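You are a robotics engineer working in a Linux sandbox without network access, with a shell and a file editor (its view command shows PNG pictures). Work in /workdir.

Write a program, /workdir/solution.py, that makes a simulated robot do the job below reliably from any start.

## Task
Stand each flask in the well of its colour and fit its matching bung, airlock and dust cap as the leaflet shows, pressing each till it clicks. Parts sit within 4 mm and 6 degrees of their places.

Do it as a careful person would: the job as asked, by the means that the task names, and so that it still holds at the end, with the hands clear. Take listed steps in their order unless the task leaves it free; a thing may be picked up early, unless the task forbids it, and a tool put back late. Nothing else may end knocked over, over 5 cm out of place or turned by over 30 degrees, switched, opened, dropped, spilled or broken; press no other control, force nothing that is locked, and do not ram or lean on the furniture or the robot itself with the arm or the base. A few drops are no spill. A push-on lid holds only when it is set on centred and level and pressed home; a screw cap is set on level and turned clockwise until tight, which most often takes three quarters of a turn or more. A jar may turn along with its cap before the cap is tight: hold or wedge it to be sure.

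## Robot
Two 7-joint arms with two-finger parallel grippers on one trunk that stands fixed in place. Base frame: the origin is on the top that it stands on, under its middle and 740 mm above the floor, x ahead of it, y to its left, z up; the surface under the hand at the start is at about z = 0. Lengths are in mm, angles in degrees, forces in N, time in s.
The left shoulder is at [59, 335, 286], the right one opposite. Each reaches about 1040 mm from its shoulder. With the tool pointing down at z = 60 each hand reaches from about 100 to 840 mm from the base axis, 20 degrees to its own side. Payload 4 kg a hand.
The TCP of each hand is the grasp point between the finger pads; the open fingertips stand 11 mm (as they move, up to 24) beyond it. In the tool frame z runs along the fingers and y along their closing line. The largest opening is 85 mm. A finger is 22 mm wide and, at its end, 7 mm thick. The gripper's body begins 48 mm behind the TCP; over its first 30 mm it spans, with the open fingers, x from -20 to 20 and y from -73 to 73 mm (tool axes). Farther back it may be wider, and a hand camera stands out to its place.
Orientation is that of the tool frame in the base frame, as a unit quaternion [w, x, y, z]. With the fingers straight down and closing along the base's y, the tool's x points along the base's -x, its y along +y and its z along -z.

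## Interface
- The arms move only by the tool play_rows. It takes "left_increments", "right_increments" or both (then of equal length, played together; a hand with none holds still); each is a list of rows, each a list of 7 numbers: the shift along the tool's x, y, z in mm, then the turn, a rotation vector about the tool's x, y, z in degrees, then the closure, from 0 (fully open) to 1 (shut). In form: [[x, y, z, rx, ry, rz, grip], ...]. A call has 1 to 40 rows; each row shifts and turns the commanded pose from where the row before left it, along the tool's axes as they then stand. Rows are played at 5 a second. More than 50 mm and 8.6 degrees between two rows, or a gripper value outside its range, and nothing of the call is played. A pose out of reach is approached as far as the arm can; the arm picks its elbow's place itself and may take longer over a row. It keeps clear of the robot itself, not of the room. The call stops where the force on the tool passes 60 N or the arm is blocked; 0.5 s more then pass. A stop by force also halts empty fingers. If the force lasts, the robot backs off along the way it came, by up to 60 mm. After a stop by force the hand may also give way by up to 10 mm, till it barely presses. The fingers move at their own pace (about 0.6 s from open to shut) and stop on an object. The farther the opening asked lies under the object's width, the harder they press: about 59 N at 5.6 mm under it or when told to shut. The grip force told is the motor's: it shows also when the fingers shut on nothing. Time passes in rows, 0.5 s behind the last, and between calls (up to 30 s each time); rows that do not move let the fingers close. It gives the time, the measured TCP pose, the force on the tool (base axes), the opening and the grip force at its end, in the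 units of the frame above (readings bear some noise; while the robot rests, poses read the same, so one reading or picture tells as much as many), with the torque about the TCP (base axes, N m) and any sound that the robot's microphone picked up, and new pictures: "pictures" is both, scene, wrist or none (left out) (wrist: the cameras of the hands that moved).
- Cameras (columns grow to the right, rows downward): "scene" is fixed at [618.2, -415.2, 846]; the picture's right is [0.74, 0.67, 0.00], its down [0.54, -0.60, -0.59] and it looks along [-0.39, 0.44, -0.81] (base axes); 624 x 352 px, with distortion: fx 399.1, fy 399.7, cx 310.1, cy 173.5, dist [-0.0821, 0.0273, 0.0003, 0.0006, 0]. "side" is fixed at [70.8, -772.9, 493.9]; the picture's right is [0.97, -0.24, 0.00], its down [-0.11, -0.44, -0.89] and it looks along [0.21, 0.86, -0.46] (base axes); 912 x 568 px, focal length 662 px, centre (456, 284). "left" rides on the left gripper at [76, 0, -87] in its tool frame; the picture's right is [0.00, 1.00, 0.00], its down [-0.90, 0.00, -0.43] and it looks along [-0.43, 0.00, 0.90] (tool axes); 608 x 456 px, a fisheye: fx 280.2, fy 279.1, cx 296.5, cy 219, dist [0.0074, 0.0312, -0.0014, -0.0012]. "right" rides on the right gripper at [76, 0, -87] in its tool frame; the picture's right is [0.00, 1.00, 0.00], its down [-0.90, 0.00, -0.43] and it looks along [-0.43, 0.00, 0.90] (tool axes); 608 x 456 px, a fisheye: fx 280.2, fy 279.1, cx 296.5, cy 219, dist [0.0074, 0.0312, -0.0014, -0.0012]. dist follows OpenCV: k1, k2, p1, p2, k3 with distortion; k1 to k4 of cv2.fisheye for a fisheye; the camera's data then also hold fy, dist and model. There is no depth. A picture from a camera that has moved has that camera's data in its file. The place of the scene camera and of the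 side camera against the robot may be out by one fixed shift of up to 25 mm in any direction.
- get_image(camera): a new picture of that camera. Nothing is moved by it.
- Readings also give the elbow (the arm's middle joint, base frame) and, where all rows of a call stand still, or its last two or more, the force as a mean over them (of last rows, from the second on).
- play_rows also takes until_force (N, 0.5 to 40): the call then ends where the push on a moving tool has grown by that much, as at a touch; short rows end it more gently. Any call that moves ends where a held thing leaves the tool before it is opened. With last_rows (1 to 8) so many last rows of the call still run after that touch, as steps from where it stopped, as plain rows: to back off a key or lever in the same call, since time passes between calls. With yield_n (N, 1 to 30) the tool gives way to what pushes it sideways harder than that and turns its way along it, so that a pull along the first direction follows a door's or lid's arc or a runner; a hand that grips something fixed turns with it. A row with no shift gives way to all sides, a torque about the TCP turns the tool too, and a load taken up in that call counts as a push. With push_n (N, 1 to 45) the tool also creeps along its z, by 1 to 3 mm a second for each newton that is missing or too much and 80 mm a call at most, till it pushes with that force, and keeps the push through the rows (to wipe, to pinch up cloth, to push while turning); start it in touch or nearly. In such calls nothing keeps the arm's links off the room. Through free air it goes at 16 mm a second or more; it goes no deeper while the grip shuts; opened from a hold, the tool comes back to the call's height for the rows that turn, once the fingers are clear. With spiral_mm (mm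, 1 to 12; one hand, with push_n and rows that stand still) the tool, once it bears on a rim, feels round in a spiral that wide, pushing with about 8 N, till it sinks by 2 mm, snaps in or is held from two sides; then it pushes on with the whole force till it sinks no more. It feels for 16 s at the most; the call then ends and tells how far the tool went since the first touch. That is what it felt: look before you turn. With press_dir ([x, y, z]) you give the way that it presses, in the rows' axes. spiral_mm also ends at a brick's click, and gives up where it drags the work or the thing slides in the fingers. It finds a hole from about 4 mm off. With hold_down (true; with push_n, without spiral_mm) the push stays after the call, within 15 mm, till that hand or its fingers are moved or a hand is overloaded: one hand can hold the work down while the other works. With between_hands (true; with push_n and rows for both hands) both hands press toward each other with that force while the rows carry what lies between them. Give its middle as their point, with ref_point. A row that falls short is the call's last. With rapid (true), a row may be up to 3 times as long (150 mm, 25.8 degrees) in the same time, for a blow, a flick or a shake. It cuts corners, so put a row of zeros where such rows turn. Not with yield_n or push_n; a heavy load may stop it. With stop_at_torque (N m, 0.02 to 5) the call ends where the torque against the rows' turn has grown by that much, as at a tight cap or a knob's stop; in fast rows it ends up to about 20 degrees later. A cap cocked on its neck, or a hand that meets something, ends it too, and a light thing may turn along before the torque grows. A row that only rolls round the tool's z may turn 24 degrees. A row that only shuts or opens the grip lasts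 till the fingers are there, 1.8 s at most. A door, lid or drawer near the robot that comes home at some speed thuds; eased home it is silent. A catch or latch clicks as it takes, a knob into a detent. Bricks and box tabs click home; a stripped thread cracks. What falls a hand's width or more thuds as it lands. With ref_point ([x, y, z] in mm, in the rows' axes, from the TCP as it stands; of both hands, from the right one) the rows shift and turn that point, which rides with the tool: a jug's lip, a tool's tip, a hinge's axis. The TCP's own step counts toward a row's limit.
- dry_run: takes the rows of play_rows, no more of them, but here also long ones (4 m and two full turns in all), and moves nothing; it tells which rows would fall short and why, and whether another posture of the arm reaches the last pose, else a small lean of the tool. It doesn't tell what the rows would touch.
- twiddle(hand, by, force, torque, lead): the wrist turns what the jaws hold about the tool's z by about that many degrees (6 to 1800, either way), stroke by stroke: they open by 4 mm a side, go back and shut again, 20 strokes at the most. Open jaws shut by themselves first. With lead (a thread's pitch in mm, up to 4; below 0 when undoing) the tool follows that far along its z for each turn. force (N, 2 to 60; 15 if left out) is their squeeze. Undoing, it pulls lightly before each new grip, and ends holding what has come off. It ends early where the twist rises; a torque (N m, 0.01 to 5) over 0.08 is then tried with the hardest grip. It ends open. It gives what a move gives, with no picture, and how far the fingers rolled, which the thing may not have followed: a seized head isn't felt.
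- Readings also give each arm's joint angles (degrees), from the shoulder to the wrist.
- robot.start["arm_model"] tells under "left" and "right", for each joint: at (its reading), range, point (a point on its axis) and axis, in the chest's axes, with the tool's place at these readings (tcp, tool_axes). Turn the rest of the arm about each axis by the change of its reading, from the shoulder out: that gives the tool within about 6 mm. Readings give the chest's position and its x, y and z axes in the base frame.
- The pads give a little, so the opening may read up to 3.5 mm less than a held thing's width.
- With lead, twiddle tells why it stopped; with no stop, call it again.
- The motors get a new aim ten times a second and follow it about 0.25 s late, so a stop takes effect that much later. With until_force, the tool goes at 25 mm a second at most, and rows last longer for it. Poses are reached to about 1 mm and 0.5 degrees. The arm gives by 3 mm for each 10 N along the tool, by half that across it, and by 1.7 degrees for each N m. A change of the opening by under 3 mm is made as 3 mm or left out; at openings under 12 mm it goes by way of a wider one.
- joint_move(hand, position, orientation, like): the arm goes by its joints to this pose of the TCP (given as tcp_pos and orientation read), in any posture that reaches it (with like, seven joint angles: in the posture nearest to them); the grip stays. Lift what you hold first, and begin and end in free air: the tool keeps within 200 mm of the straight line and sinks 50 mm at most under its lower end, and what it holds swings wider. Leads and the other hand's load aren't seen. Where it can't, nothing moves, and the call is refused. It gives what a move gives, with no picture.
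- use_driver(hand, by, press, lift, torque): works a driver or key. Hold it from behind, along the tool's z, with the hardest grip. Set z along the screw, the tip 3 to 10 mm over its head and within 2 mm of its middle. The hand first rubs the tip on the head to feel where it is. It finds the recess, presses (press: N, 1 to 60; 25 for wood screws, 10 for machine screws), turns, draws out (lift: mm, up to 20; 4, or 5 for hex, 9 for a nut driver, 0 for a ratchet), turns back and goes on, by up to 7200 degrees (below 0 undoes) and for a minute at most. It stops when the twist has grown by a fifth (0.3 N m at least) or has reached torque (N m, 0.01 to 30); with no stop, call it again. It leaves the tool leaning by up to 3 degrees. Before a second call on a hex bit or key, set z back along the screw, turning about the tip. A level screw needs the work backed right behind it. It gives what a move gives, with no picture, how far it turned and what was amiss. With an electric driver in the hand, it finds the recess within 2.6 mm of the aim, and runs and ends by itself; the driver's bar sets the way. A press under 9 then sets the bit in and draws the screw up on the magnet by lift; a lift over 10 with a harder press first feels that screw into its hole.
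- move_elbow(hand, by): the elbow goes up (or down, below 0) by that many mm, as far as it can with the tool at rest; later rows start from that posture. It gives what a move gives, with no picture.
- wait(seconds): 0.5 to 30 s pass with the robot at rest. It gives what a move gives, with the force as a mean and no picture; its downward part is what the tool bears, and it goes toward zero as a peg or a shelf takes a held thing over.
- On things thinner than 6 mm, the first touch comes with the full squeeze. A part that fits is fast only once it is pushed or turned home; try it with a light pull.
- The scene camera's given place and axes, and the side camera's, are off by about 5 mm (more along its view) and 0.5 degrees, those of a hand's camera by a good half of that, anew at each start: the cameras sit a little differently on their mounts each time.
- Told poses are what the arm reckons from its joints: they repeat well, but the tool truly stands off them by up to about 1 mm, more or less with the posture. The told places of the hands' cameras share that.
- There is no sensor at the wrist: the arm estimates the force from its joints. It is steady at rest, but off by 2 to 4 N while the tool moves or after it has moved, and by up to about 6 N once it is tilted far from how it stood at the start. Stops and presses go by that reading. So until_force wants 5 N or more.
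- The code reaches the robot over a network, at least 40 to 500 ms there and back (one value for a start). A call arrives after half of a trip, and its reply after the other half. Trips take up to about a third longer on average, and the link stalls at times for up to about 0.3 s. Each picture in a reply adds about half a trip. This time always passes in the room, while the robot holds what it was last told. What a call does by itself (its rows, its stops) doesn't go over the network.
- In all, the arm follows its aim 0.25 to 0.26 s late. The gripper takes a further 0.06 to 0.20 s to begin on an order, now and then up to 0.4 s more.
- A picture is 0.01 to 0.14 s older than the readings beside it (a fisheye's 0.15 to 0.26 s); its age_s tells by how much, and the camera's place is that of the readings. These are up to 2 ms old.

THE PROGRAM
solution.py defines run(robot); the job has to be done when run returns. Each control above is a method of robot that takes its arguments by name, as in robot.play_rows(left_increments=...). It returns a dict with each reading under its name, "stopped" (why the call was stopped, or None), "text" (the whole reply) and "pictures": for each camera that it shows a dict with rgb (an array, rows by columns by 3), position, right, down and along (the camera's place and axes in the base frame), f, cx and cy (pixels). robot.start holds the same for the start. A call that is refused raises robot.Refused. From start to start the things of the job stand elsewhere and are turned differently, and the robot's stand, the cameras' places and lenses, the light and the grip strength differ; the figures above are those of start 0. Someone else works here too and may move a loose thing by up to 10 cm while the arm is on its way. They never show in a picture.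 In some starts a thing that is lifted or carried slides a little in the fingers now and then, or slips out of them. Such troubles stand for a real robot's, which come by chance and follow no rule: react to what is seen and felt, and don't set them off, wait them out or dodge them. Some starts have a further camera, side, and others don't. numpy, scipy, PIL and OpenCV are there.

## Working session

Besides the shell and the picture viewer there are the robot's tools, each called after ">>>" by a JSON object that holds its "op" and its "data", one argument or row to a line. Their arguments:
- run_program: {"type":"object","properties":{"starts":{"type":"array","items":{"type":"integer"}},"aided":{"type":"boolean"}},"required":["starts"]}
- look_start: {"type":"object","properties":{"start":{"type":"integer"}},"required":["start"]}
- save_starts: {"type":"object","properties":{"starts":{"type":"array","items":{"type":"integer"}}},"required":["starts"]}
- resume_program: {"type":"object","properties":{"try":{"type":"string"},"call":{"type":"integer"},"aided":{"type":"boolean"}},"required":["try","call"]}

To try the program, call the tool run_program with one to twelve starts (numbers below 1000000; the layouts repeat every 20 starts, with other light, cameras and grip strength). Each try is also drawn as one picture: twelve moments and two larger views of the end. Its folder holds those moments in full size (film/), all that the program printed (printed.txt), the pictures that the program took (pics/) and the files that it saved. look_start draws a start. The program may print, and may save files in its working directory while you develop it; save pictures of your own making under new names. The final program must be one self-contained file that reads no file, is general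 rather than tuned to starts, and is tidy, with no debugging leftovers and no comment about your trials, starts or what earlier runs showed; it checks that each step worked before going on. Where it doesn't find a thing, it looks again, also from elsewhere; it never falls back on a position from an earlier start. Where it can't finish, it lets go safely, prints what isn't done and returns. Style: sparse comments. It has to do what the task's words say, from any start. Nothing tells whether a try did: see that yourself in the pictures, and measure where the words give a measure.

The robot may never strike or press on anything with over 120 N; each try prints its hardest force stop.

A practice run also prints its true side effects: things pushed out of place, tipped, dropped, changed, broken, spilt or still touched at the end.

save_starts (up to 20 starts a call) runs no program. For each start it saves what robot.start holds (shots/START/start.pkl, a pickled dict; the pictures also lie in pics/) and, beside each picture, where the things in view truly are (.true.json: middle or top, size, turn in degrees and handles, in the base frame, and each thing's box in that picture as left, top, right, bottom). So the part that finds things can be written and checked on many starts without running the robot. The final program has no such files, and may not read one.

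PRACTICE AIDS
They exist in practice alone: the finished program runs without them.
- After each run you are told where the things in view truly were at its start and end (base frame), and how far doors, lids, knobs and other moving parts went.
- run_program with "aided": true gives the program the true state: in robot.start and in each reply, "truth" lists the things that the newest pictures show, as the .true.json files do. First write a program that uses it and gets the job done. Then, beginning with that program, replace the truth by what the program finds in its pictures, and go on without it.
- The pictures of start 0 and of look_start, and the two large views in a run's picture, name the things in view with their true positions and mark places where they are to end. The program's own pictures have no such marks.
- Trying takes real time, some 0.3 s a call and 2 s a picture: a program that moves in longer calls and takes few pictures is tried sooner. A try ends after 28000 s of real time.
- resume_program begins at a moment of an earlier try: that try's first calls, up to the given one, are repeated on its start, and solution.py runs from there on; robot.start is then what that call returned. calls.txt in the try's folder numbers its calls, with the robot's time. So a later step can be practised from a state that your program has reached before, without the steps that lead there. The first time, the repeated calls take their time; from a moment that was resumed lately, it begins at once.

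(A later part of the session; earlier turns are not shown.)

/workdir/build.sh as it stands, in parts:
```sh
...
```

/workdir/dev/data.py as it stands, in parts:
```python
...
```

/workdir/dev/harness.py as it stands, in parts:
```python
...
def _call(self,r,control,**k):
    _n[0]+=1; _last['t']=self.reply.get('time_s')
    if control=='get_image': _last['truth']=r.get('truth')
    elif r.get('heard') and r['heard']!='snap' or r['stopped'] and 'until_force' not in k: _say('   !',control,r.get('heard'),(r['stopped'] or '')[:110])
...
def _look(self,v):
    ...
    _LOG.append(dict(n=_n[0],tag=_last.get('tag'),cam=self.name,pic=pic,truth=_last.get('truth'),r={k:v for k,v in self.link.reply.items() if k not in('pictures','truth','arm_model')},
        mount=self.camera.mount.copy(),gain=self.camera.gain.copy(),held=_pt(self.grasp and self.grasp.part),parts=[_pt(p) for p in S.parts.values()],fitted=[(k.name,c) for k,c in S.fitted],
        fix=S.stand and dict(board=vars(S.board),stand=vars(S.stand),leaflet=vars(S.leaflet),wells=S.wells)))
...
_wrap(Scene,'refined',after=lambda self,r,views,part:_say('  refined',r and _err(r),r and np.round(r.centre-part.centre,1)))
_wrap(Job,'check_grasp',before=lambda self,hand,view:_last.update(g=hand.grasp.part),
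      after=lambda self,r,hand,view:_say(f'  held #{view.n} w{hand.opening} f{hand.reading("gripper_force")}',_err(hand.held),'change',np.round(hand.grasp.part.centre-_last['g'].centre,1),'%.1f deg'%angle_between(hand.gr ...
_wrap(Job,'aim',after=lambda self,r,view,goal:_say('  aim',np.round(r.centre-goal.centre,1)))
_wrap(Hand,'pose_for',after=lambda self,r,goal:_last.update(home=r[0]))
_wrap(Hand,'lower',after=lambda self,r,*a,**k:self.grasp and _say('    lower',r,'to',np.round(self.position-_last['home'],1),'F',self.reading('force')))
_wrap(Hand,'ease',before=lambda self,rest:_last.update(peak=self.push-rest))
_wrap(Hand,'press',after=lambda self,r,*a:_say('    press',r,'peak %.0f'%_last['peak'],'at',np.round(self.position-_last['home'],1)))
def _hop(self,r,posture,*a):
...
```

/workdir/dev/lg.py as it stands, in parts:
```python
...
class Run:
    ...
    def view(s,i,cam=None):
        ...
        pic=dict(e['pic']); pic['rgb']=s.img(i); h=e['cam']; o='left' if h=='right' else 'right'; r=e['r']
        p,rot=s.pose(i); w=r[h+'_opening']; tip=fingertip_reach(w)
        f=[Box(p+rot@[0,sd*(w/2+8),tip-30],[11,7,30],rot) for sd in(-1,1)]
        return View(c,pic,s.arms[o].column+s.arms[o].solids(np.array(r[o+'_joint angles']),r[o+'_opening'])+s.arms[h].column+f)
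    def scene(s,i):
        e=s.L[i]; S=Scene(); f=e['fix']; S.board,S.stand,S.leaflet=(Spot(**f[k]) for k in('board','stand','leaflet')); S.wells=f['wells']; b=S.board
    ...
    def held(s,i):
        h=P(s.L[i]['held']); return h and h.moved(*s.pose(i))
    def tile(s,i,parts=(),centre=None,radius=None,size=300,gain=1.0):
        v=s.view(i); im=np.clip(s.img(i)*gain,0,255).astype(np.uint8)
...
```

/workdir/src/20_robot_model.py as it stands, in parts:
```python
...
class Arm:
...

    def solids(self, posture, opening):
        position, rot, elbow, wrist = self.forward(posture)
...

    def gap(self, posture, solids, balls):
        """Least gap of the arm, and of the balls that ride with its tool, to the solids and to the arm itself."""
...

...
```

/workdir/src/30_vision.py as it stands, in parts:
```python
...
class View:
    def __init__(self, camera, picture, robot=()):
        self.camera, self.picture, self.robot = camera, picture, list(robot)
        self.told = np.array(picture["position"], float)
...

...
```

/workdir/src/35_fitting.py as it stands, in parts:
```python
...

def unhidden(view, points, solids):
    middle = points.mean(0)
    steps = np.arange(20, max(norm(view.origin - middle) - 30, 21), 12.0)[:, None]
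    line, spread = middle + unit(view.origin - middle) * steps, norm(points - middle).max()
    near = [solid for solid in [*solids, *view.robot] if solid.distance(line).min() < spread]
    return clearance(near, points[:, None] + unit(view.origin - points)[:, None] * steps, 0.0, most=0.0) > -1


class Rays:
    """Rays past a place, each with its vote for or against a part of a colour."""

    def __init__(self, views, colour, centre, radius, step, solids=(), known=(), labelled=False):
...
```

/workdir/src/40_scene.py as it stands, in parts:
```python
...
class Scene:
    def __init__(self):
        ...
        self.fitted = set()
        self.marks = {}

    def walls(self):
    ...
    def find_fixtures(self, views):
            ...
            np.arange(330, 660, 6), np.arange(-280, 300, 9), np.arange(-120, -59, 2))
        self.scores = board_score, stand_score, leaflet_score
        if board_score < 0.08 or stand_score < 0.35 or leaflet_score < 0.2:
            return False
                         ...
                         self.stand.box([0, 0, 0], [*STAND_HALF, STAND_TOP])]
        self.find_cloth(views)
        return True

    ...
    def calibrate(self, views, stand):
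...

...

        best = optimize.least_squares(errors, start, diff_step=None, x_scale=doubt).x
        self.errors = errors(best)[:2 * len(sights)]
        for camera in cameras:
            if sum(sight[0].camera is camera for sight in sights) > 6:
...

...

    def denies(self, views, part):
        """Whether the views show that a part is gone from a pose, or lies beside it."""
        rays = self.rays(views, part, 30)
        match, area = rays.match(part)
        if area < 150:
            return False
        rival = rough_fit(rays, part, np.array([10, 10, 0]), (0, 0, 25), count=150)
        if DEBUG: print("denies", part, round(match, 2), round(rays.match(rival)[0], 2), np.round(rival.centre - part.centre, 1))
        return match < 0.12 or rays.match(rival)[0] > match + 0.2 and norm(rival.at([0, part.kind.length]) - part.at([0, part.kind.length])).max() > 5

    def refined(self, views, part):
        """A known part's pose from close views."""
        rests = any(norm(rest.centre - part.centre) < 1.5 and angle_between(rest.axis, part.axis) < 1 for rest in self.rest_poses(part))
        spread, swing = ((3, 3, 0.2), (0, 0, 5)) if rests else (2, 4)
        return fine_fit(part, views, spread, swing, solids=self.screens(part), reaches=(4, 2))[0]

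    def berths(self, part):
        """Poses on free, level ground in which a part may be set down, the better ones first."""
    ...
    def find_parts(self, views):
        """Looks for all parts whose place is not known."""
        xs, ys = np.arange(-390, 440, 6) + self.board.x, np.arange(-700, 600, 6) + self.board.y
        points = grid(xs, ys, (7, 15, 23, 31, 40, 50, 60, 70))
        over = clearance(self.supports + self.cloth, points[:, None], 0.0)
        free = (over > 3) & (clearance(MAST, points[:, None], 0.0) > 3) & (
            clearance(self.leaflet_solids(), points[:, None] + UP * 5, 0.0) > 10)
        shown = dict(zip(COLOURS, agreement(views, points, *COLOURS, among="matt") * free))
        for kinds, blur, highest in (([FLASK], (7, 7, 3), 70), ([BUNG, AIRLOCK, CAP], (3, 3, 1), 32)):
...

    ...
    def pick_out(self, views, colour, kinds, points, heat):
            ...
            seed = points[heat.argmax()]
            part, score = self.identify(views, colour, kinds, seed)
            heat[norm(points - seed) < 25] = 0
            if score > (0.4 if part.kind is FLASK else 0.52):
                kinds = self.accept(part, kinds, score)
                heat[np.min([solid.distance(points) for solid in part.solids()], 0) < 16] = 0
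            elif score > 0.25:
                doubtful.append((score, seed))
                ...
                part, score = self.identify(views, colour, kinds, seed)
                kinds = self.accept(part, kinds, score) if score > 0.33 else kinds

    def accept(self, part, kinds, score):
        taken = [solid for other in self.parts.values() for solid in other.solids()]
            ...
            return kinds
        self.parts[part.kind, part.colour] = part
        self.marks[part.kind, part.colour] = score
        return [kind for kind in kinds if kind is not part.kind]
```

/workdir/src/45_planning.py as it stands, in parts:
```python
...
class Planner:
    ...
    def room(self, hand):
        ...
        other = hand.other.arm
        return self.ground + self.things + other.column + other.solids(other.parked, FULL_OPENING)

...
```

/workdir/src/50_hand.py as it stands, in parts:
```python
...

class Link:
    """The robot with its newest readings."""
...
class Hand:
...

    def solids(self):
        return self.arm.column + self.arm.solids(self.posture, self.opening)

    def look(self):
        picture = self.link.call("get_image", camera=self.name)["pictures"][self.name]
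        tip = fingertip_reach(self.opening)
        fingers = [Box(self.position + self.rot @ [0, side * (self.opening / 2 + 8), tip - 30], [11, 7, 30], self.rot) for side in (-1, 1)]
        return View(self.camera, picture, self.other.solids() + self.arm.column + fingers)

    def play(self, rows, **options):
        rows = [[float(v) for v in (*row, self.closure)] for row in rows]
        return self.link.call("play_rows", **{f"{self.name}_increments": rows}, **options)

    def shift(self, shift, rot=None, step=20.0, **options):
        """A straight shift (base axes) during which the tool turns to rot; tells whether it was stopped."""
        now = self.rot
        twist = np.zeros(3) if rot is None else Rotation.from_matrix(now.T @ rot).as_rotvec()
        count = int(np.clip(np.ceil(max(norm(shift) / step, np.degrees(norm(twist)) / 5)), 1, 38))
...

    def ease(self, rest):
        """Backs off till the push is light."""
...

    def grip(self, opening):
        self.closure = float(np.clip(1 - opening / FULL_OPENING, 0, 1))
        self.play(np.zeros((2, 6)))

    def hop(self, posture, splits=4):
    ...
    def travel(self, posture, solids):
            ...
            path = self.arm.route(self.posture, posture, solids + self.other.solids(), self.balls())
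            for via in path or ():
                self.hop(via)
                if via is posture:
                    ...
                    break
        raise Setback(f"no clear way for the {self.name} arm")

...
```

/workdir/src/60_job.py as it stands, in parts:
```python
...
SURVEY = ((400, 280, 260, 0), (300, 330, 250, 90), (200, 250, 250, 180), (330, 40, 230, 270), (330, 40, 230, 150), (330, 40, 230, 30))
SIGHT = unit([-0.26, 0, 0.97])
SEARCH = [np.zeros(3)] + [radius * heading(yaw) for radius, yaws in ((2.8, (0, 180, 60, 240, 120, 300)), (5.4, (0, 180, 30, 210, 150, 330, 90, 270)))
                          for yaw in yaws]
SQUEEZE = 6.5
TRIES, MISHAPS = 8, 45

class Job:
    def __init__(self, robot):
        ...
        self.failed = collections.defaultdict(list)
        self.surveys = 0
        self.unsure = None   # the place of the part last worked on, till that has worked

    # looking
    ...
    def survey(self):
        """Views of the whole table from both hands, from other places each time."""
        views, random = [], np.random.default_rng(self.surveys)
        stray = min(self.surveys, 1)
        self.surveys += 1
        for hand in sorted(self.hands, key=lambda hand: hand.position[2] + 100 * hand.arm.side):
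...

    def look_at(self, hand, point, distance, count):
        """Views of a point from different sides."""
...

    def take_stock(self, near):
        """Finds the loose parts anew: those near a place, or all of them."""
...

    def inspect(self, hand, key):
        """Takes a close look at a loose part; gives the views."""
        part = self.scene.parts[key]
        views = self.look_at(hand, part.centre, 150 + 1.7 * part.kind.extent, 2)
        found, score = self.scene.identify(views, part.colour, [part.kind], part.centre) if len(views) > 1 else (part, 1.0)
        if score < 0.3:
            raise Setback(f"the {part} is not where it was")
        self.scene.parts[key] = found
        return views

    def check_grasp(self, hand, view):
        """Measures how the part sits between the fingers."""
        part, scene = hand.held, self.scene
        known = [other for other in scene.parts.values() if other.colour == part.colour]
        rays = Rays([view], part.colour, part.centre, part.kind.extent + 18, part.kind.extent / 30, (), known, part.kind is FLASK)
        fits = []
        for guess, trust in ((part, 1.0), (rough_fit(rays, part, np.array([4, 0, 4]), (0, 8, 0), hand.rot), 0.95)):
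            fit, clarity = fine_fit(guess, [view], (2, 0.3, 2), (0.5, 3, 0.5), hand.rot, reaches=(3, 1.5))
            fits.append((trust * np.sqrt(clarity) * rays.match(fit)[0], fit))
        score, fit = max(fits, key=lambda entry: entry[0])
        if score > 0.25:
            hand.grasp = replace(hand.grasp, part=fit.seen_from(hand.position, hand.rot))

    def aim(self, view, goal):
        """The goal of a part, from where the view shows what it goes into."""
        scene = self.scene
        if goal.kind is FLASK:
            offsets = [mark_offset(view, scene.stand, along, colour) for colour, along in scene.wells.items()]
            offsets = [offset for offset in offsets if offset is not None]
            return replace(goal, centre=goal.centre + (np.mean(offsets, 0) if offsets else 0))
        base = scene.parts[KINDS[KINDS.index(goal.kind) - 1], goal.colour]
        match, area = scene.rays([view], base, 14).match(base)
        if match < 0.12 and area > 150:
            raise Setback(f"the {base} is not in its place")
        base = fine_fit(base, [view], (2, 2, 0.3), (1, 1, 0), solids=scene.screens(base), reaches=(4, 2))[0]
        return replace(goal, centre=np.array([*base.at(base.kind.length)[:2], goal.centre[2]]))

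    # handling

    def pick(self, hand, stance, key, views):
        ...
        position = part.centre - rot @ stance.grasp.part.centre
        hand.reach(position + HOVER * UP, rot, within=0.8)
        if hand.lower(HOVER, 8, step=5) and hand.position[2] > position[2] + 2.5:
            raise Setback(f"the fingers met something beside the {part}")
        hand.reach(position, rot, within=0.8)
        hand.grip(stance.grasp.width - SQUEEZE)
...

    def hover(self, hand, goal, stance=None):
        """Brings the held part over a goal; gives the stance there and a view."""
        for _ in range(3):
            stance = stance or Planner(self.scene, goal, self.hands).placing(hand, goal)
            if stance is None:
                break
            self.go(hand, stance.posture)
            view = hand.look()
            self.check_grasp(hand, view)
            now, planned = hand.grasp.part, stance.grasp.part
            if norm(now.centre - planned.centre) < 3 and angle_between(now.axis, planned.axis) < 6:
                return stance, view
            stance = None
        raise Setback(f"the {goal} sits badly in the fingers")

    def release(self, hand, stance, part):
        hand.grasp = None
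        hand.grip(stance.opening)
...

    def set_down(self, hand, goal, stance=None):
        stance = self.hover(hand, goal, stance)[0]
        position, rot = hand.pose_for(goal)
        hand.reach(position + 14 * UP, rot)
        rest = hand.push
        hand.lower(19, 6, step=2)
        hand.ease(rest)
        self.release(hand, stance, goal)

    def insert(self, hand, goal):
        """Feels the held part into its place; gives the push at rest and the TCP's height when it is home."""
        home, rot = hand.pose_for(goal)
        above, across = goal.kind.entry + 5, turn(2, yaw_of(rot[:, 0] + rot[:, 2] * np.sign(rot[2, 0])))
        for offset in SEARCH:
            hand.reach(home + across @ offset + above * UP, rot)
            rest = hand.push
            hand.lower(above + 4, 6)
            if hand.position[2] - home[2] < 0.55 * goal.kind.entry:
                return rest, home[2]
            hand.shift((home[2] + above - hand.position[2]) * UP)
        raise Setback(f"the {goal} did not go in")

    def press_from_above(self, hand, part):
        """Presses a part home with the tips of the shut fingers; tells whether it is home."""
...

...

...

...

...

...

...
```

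```bash
cd /workdir && python3 - <<'EOF'
def sub(f,a,b,n=1):
    s=open(f).read(); assert s.count(a)>=1,(f,a); open(f,'w').write(s.replace(a,b) if n==0 else s.replace(a,b,n))
def cut(f,a,b,new):
    s=open(f).read(); i=s.index(a); j=s.index(b,i) if b else len(s); open(f,'w').write(s[:i]+new+s[j:])

f='src/20_robot_model.py'
cut(f,'    def solids(self, posture, opening):','    def gap(','''    def solids(self, posture, balls, margin=0.0):
        """The arm, and the balls that ride with its tool."""
        position, rot, elbow, wrist = self.forward(posture)
        return [Balls(self.link_centres(elbow, wrist), self.LINK_RADII + margin), Balls(placed(balls, position, rot), balls[:, 3] + margin)]

''')
sub('src/45_planning.py','other.solids(other.parked, FULL_OPENING)','other.solids(other.parked, rough_tool_balls(FULL_OPENING))')

f='src/30_vision.py'
sub(f,'''    def __init__(self, camera, picture, robot=()):
        self.camera, self.picture, self.robot = camera, picture, list(robot)''','''    def __init__(self, camera, picture, robot, fingers):
        self.camera, self.picture, self.robot, self.fingers = camera, picture, robot, fingers''')
f='src/35_fitting.py'
cut(f,'def unhidden(','class Rays','''def unhidden(view, points, solids):
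    middle, back = points.mean(0), unit(view.origin - points)[:, None]
    far, spread, free = max(norm(view.origin - middle) - 30, 21), norm(points - middle).max(), True
    for group, steps in (([*solids, *view.robot, *view.fingers], np.arange(20, far, 12.0)), (view.fingers, np.arange(2, 40, 3.0))):
        line = middle + unit(view.origin - middle) * steps[:, None]
        near = [solid for solid in group if solid.distance(line).min() < spread]
        free = free & (clearance(near, points[:, None] + back * steps[:, None], 0.0, most=0.0, table=-np.inf) > -0.5)
    return free & (points[:, 2] + 20 * back[:, 0, 2] > -1)


''')

f='src/40_scene.py'
cut(f,'    def denies(','    def refined(','''    def denies(self, views, part):
        """Whether the views show that a part is not at a pose: neither its colour nor its edges single that pose out."""
        match, area = self.rays(views, part, 14).match(part)
        if DEBUG: print("denies", part, round(match, 2))
        if match > 0.7 or area < 150:
            return False
        here, *beside = (fine_fit(replace(part, centre=part.centre + shift), views, (2, 2, 0.5), 0.5, solids=self.screens(part), reaches=(3,))[1]
                         for shift in (0, *14 * heading(np.arange(0, 360, 60))))
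        if DEBUG: print("denies", np.round([here, max(beside)], 2))
        return here < max(0.22, 1.08 * max(beside))

    def sits(self, part, within=3.5):
        """Whether a part stands in its place, though maybe not pressed home."""
        off = part.at([0, part.kind.length]) - self.seated(*part.key).at([0, part.kind.length])
        return norm(off[:, :2]).max() < within and np.abs(off[:, 2]).max() < max(0.5 * part.kind.entry, within)

''')
sub(f,'''        self.find_cloth(views)
        return True''','''        self.parts |= {key: self.seated(*key) for key in self.fitted}
        self.find_cloth(views)
        return True''')
sub(f,'''        self.marks = {}
''','''        self.mirages = []
''')
sub(f,'''        """Looks for all parts whose place is not known."""
''','''        """Looks for all parts whose place is not known."""
        for (under, kind), colour in itertools.product(zip(KINDS, KINDS[1:]), COLOURS):
            if (under, colour) in self.fitted and (kind, colour) not in self.parts:
                part, score = self.identify(views, colour, [kind], self.seated(kind, colour).centre + 6 * UP)
                if score > 0.42 and part.centre[2] > kind.seat + kind.middle - 5:
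                    self.parts[part.key] = part
''')
sub(f,'''            part, score = self.identify(views, colour, kinds, seed)
            heat[norm''','''            part, score = self.identify(views, colour, kinds, seed)
            score -= 0.12 * any(other.colour == colour and norm(other.centre - part.centre) < 25 for other in self.mirages)
            heat[norm''')
sub(f,'kinds = self.accept(part, kinds, score)\n','kinds = self.accept(part, kinds)\n')
sub(f,'elif score > 0.25:','elif score > 0.28:')
sub(f,'kinds = self.accept(part, kinds, score) if','kinds = self.accept(part, kinds) if')
sub(f,'def accept(self, part, kinds, score):','def accept(self, part, kinds):')
sub(f,'''        self.parts[part.kind, part.colour] = part
        self.marks[part.kind, part.colour] = score
''','''        self.parts[part.key] = part
''')
sub(f,'''        self.scores = board_score, stand_score, leaflet_score
''','''        if DEBUG: print("  fixtures", np.round([board_score, stand_score, leaflet_score], 2))
''')
sub(f,'''        self.errors = errors(best)[:2 * len(sights)]
''','''        errors(best)
''')

f='src/50_hand.py'
cut(f,'    def solids(self):','    def play(','''    def solids(self):
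        return self.arm.column + self.arm.solids(self.posture, self.balls())

    def bulk(self):
        """The arm and the gripper without its fingers."""
        balls = tool_balls(round(self.opening))
        return self.arm.column + self.arm.solids(self.posture, balls[balls[:, 3] > 5])

    def fingers(self):
        middles = grid([0], np.array([-1, 1]) * (self.opening / 2 + 7), [fingertip_reach(self.opening) - 22])
        return [Box(self.position + self.rot @ middle, [11.5, 7, 22.5], self.rot) for middle in middles]

    def look(self):
        picture = self.link.call("get_image", camera=self.name)["pictures"][self.name]
        return View(self.camera, picture, self.other.bulk() + self.arm.column, self.fingers() + self.other.fingers())

''')
sub(f,'''    def grip(self, opening):
        self.closure = float(np.clip(1 - opening / FULL_OPENING, 0, 1))
        self.play(np.zeros((2, 6)))''','''    def grip(self, opening):
        closure, self.closure = self.closure, float(np.clip(1 - opening / FULL_OPENING, 0, 1))
        if closure != self.closure:
            self.play(np.zeros((2, 6)))''')

f='src/60_job.py'
cut(f,'SIGHT =','SQUEEZE','''SIGHT = unit([-0.26, 0, 0.97])
SEARCH = [np.zeros(3)] * 2 + [radius * heading(yaw) for radius, yaws in ((2.5, (0, 180, 60, 240, 120, 300)), (5, (0, 180, 90, 270)))
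                              for yaw in yaws]
''')
sub(f,'''class Job:''','''def viewpoints(point, distances, slopes, rolls):
    """Poses of a tool whose camera looks at a point from all round, and the camera's place in each."""
    yaw, distance, slope, roll = grid(np.arange(0, 360, 20), distances, slopes, rolls).T
    rays = heading(yaw, 90 + slope)
    rots = frame_along(rays) @ turn(2, roll) @ frame_along(SIGHT).T
    eyes = point - distance[:, None] * rays
    return eyes - rots @ CAMERA_IN_TOOL, rots, eyes


def blocked(eyes, targets, solids):
    """For each camera place, the share of the targets that solids hide from it."""
    lines = eyes[:, None] - targets
    steps = np.linspace(40, norm(lines), 18, axis=-1)[..., None]
    return (clearance(solids, targets[:, None] + unit(lines)[:, :, None] * steps, 0.0, most=10) < 8).mean(1)


class Job:''')
cut(f,'    def look_at(','    def take_stock(','''    def look_at(self, hand, point, distance, count, slope=50):
        """Views of a point from different sides."""
        hand.other.park(self.scene.solids())
        hand.grip(FULL_OPENING)
        positions, rots, eyes = viewpoints(point, [distance], slope + np.array([-5, 15, 35]), [180])
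        things = [solid for solid in self.scene.solids() if solid.distance(point[None])[0] > 0]
        costs = 80 * blocked(eyes, point[None], things + hand.arm.column + hand.other.arm.column)
        costs += np.abs(angle_between(eyes - point, UP) - 90 + slope) + self.random.uniform(0, 15, len(eyes))
        views = []
        for _ in range(count):
            posture = hand.best_posture(positions, rots, self.scene.solids(), costs)
            if posture is not None:
                self.go(hand, posture)
                views.append(hand.look())
                costs += 4 * np.maximum(50 - angle_between(eyes - point, views[-1].origin - point), 0)
        return views

    def watch(self, hand, goal):
        """Brings the other hand's camera to where it sees the held part and its goal from the side."""
        held, watcher = hand.held, hand.other
        targets = np.array([held.at(0), held.centre, goal.at(0) + (goal.kind.entry + 2) * UP, goal.centre + goal.kind.entry * UP])
        point, distance = targets.mean(0), 150 + 1.8 * goal.kind.extent
        positions, rots, eyes = viewpoints(point, (distance, distance + 60), (15, 30, 45), (0, 90, 180, 270))
        rays = unit(point - eyes)
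        costs = 500 * blocked(eyes, targets, self.scene.solids() + hand.bulk()) + 0.7 * norm(eyes - point)
        costs += 250 * np.abs(np.abs(rays @ hand.rot[:, 1]) - 0.7) + 100 * np.abs(rays[:, 2] + 0.4)
        path = hand.arm.raised(hand.posture, np.array([0, -HOVER / 2, -HOVER - 10]))
        solids = self.scene.solids() + [solid for posture in path[np.isfinite(path).all(1)] for solid in hand.arm.solids(posture, hand.balls(), 20)]
        watcher.grip(FULL_OPENING)
        for _ in range(3):
            posture = watcher.best_posture(positions, rots, solids, costs)
            if posture is None:
                return
            try:
                return watcher.travel(posture, self.scene.solids())
            except NoWay:
                costs += 300 * (norm(positions - watcher.arm.forward(posture)[0]) < 90)

    def look_with_both(self):
        return [hand.look() for hand in self.hands]

''')
cut(f,'    def inspect(','    # handling','''    def inspect(self, hand, key):
        """Takes a close look at a loose part; gives the views."""
        part = self.scene.parts[key]
        views = self.look_at(hand, part.centre, 150 + 1.7 * part.kind.extent, 2 + (self.tries[key] > 1))
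        found, score = self.scene.identify(views, part.colour, [part.kind], part.centre) if len(views) > 1 else (part, 1.0)
        if score < (0.3 if part.kind is FLASK else 0.4):
            self.scene.mirages.append(part)
            raise Setback(f"the {part} is not where it was")
        self.scene.parts[key] = found
        return views

    def check_grasp(self, hand, views):
        """Measures how the part sits between the fingers, if both cameras have it in sight."""
        part = hand.held
        if min(view.sharpness(part.centre) for view in views) < 0.3:
            return
        rays, screens, fits = self.scene.rays(views, part, 18, part.kind.extent / 20), self.scene.screens(part), []
        for guess, trust in ((part, 1.0), (rough_fit(rays, part, np.array([5, 0.5, 5]), (0, 12, 0), hand.rot), 0.95)):
            fit, clarity = fine_fit(guess, views, (3, 1, 3), (1, 4, 1), hand.rot, screens, reaches=(3, 1.5))
            fits.append((trust * np.sqrt(clarity) * rays.match(fit)[0], fit))
        score, fit = max(fits, key=lambda entry: entry[0])
        if DEBUG: print("  grasp scores", [round(float(s), 2) for s, _ in fits])
        if score > 0.2:
            hand.grasp = replace(hand.grasp, part=fit.seen_from(hand.position, hand.rot))

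    def aim(self, hand, views, goal):
        """The pose in which the held part is at its goal, from where the views show what it goes into."""
        scene = self.scene
        if goal.kind is FLASK:
            offsets = [mark_offset(view, scene.stand, along, colour) for view in views for colour, along in scene.wells.items()]
            offset = np.median([offset for offset in offsets if offset is not None] or [np.zeros(3)], 0)
        else:
            base = scene.seated(KINDS[KINDS.index(goal.kind) - 1], goal.colour)
            fit = fine_fit(base, views, (1.5, 1.5, 0.7), (0.4, 0.4, 0), solids=scene.screens(base) + hand.held.solids(), reaches=(3, 1.5))[0]
            offset = fit.at(base.kind.length) - base.at(base.kind.length)
        if DEBUG: print("  aim", offset.round(1))
        return hand.pose_for(replace(goal, centre=goal.centre + offset))

''')
cut(f,'    def hover(','    def release(','''    def hover(self, hand, goal, stance=None):
        """Brings the held part over a goal; gives the stance there and the views."""
        for _ in range(3):
            stance = stance or Planner(self.scene, goal, self.hands).placing(hand, goal)
            if stance is None:
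                break
            self.go(hand, stance.posture)
            self.watch(hand, goal)
            views = self.look_with_both()
            self.check_grasp(hand, views)
            now, planned = hand.grasp.part, stance.grasp.part
            if norm(now.centre - planned.centre) < 3.5 and angle_between(now.axis, planned.axis) < 6:
                return stance, views
            stance = None
        raise Setback(f"the {goal} sits badly in the fingers")

''')
cut(f,'    def set_down(','    def press_from_above(','''    def set_down(self, hand, goal, stance=None):
        stance = self.hover(hand, goal, stance)[0]
        position, rot = hand.pose_for(goal)
        hand.come_down(position + 12 * UP, rot)
        rest = hand.push
        hand.lower(18, 6, step=2)
        hand.ease(rest)
        self.release(hand, stance, goal)

    def insert(self, hand, goal, views):
        """Feels the held part into its place; gives the push at rest and the TCP's height when it is home."""
        above = (goal.kind.entry + 6) * UP
        home, rot = self.aim(hand, views, goal)
        hand.come_down(home + above + 4 * UP, rot)
        for offset in SEARCH:
            views = self.look_with_both()
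            self.check_grasp(hand, views)
            home, rot = self.aim(hand, views, goal)
            hand.reach(home + offset + above, rot)
            rest = hand.push
            hand.lower(above[2] + 4, 6)
            if hand.position[2] - home[2] < 0.48 * goal.kind.entry:
                return rest, home[2]
            hand.shift((home + above + 4 - hand.position) * UP)
        self.unsure = None
        raise Setback(f"the {goal} did not go in")

''')
cut(f,'    def fit(','    # deciding','''    def fit(self, hand, stance, goal):
        scene = self.scene
        stance, views = self.hover(hand, goal, stance)
        if goal.kind is not FLASK and scene.denies(views, scene.seated(KINDS[KINDS.index(goal.kind) - 1], goal.colour)):
            self.unsure = None
            raise Setback(f"what takes the {goal} is not in its place")
        clicks = self.link.clicks
        rest, height = self.insert(hand, goal, views)
        if goal.kind is FLASK:
            hand.lower(hand.position[2] - height + 4, 6)
            home = hand.position[2] - height < 5
            hand.ease(rest)
        else:
            hand.grip(0)
            home = hand.press(rest, height - 4, clicks)
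        self.release(hand, stance, goal)
        self.unsure = goal.centre
        if scene.denies(self.look_with_both(), goal):
            raise Setback(f"the {goal} did not stay in its place")
        if home:
            scene.fitted.add(goal.key)

    def settle(self, hand, part):
        """Finishes a part that already stands in its place."""
        goal = self.scene.parts[part.key] = self.scene.seated(*part.key)
        if part.kind is not FLASK and not self.press_from_above(hand, goal):
            raise Setback(f"the {goal} did not go home")
        self.scene.fitted.add(goal.key)

''')
sub(f,'''        for part in parts:
            plan = self.direct_plan''','''        for part in parts:
            if self.scene.sits(part, 10):
                return part.key, self.hands[int(part.centre[1] < 0)], True
        for part in parts:
            plan = self.direct_plan''')
sub(f,'''        plan = due and (self''','''        if due and self.scene.sits(part):
            return self.settle(hand, part)
        plan = due and (self''')
sub(f,'''        self.surveys = 0
''','''        self.surveys = 0
        self.random = np.random.default_rng(0)
''')
sub(f,'''        views, random = [], np.random.default_rng(self.surveys)
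        stray = min(self.surveys, 1)
''','''        views, random, stray = [], self.random, min(self.surveys, 1)
''')
cut(f,'    def put_away(','    def let_go(','''    def put_away(self, hand):
        """Sets down what a hand holds: well placed if it can, else as it is on the nearest free ground."""
        planner = Planner(self.scene, hand.held, self.hands)
        berths = list(self.scene.berths(hand.held))
        for berth in berths:
            stance = planner.placing(hand, berth)
            if stance is not None:
                with contextlib.suppress(Setback):
                    return self.set_down(hand, berth, stance)
                break
        if hand.grasp is None or not hand.holds():
            return
        spots = np.unique([berth.centre * [1, 1, 0] + 200 * UP for berth in berths], axis=0).reshape(-1, 1, 3)
        rots = turn(2, np.arange(0, 360, 30)) @ least_turn(hand.rot[:, 2], -UP) @ hand.rot
        posture = hand.best_posture(spots - rots @ hand.grasp.part.centre, rots, self.scene.solids())
        if posture is not None:
            with contextlib.suppress(NoWay):
                self.go(hand, posture)
        rest = hand.push
        any(hand.lower(150, 6, step=5) for _ in range(4))
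        hand.ease(rest)
        self.unsure = hand.held.centre
        hand.grasp = None
        hand.grip(hand.opening + 12)
        hand.shift(HOVER * UP)

''')
sub(f,'views = self.look_at(self.hands[int(middle[1] < 0)], middle, 300, 3)','views = self.look_at(self.hands[int(middle[1] < 0)], middle, 300, 3, slope=35)')
f='src/50_hand.py'
sub(f,'class Link:','''class NoWay(Setback):
    """No clear way leads to a posture."""


class Link:''')
sub(f,'raise Setback(f"no clear way for','raise NoWay(f"no clear way for')
sub(f,'''            for via in path or ():
''','''            if path is None:
                break
            for via in path:
''')
sub(f,'''    def ease(self''','''    def come_down(self, position, rot):
        """Lines up over a pose and goes down to it, unless something is in the way."""
        self.reach(np.append(position[:2], max(self.position[2], position[2])), rot, within=0.8)
        if self.lower(self.position[2] - position[2], 8, step=5) and self.position[2] > position[2] + 2.5:
            raise Setback(f"something is in the way of the {self.name} hand")

    def ease(self''')
f='src/60_job.py'
cut(f,'        hand.reach(position + HOVER * UP, rot, within=0.8)','        hand.reach(position, rot, within=0.8)','        hand.come_down(position, rot)\n')

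f='dev/harness.py'
s=open(f).read()
i=s.index("_wrap(Job,'check_grasp'"); j=s.index("_wrap(Hand,'pose_for'")
s=s[:i]+'''_wrap(Job,'check_grasp',before=lambda self,hand,views:_last.update(g=hand.grasp.part),
      after=lambda self,r,hand,views:_say(f'  held #{views[0].n} w{hand.opening} f{hand.reading("gripper_force")}',_err(hand.held),'change',np.round(hand.grasp.part.centre-_last['g'].centre,1),'%.1f deg'%angle_between(hand.grasp.part.axis,_last['g'].axis),_truemiss(hand)))
def _truemiss(hand):
    p=hand.held; T=[a for a in _last.get('truth') or [] if a['name'].endswith('flask')]; S=_last['job'].scene; w=S.seated(FLASK,p.colour).centre
    t=T and min(T,key=lambda a:norm((w-a['centre'])[:2])); return '' if not T or p.kind is FLASK else 'flask at %s'%np.round((t['centre']-w)[:2],1)
'''+s[j:]
s=s.replace("if control=='get_image': _last['truth']=r.get('truth')","if control=='get_image': _last['truth']=(r.get('truth') or [])+(_last.get('truth') or [] if _last.get('img')==_n[0]-1 else []); _last['img']=_n[0]")
s=s.replace("held=_pt(self.grasp and self.grasp.part),","held=_pt(self.grasp and self.grasp.part),oheld=_pt(self.other.grasp and self.other.grasp.part),")
s=s.replace("'at',np.round(self.position-_last['home'],1))","'at',np.round(self.position-_last['home'],1),'w',self.opening,self.reading('gripper_force'))")
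s=s.replace("_wrap(Hand,'lower',after=lambda self,r,*a,**k:self.grasp and","_wrap(Hand,'lower',after=lambda self,r,*a,**k:self.grasp and (r or a[1]<8) and")
open(f,'w').write(s)
f='dev/lg.py'
cut(f,"        p,rot=s.pose(i); w=r[h+'_opening']","    def scene(",'''        f=[]
        for n in('left','right'):
            p,rot=s.pose(i,n); w=r[n+'_opening']; f+=[Box(p+rot@[0,sd*(w/2+7),fingertip_reach(w)-22],[11.5,7,22.5],rot) for sd in(-1,1)]
        b=tool_balls(round(r[o+'_opening']))
        return View(c,pic,s.arms[o].column+s.arms[o].solids(np.array(r[o+'_joint angles']),b[b[:,3]>5])+s.arms[h].column,f)
''')
cut(f,"        h=P(s.L[i]['held'])","    def tile(","""        e=s.L[i]; h=P(e['held']); o=P(e.get('oheld'))
        return h.moved(*s.pose(i)) if h else o and o.moved(*s.pose(i,'left' if e['cam']=='right' else 'right'))
""")
EOF
cat > dev/t.py <<'EOF'
from lg import *
pos,rots,eyes=viewpoints(np.array([300,0,20.]),[200],[45,65,85],[0,180])
for r,p,e in list(zip(rots,pos,eyes))[:6]: print(np.round(r[:,2],2),np.round(r[:,0],2),p.round(),e.round())
print(np.round(tool_down(0,30)[:,2],2),np.round(tool_down(0,30)[:,0],2))
EOF
OMP_NUM_THREADS=1 python3 dev/t.py; grep -n "View(" dev/*.py | cut -c1-140
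```

```text
[ 0.87  0.   -0.5 ] [ 0.5  -0.    0.87] [196.   0.  52.] [159.   0. 161.]
[ 0.5  -0.   -0.87] [-0.87  0.   -0.5 ] [268.  -0. 124.] [159.   0. 161.]
[ 0.64  0.   -0.77] [ 0.77 -0.    0.64] [213.   0.  86.] [215.   0. 201.]
[ 0.17 -0.   -0.98] [-0.98  0.   -0.17] [305.  -0. 129.] [215.   0. 201.]
[ 0.34  0.   -0.94] [ 0.94 -0.    0.34] [241.   0. 111.] [283.   0. 219.]
[-0.17 -0.   -0.98] [-0.98  0.    0.17] [342.  -0. 120.] [283.   0. 219.]
[ 0.5   0.   -0.87] [-0.87  0.   -0.5 ]
dev/evalp.py:10:        V.append(View(C[e['cam']],e['pic'],ARMS['left'].column+ARMS['right'].column+ARMS[o].solids(np.array(e['r'][o+'_joint
dev/lg.py:22:        return View(c,pic,s.arms[o].column+s.arms[o].solids(np.array(r[o+'_joint angles']),b[b[:,3]>5])+s.arms[h].column,f)
```

```bash
cd /workdir && sed -n 10p dev/evalp.py; sed -i "10s/.*/        V.append(View(C[e['cam']],e['pic'],ARMS['left'].column+ARMS['right'].column+ARMS[o].solids(np.array(e['r'][o+'_joint angles']),rough_tool_balls(85)),[]))/" dev/evalp.py; ./build.sh dev/harness.py; (while true; do echo "$(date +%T) $(free -m | sed -n 2p) $(ps -eo pcpu,rss,comm --sort=-rss | sed -n 2,4p | tr '\n' ' ')"; sleep 120; done > /tmp/mem.txt 2>&1 &) ; echo ok
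```

```text
        V.append(View(C[e['cam']],e['pic'],ARMS['left'].column+ARMS['right'].column+ARMS[o].solids(np.array(e['r'][o+'_joint angles']),85)))
ok
```

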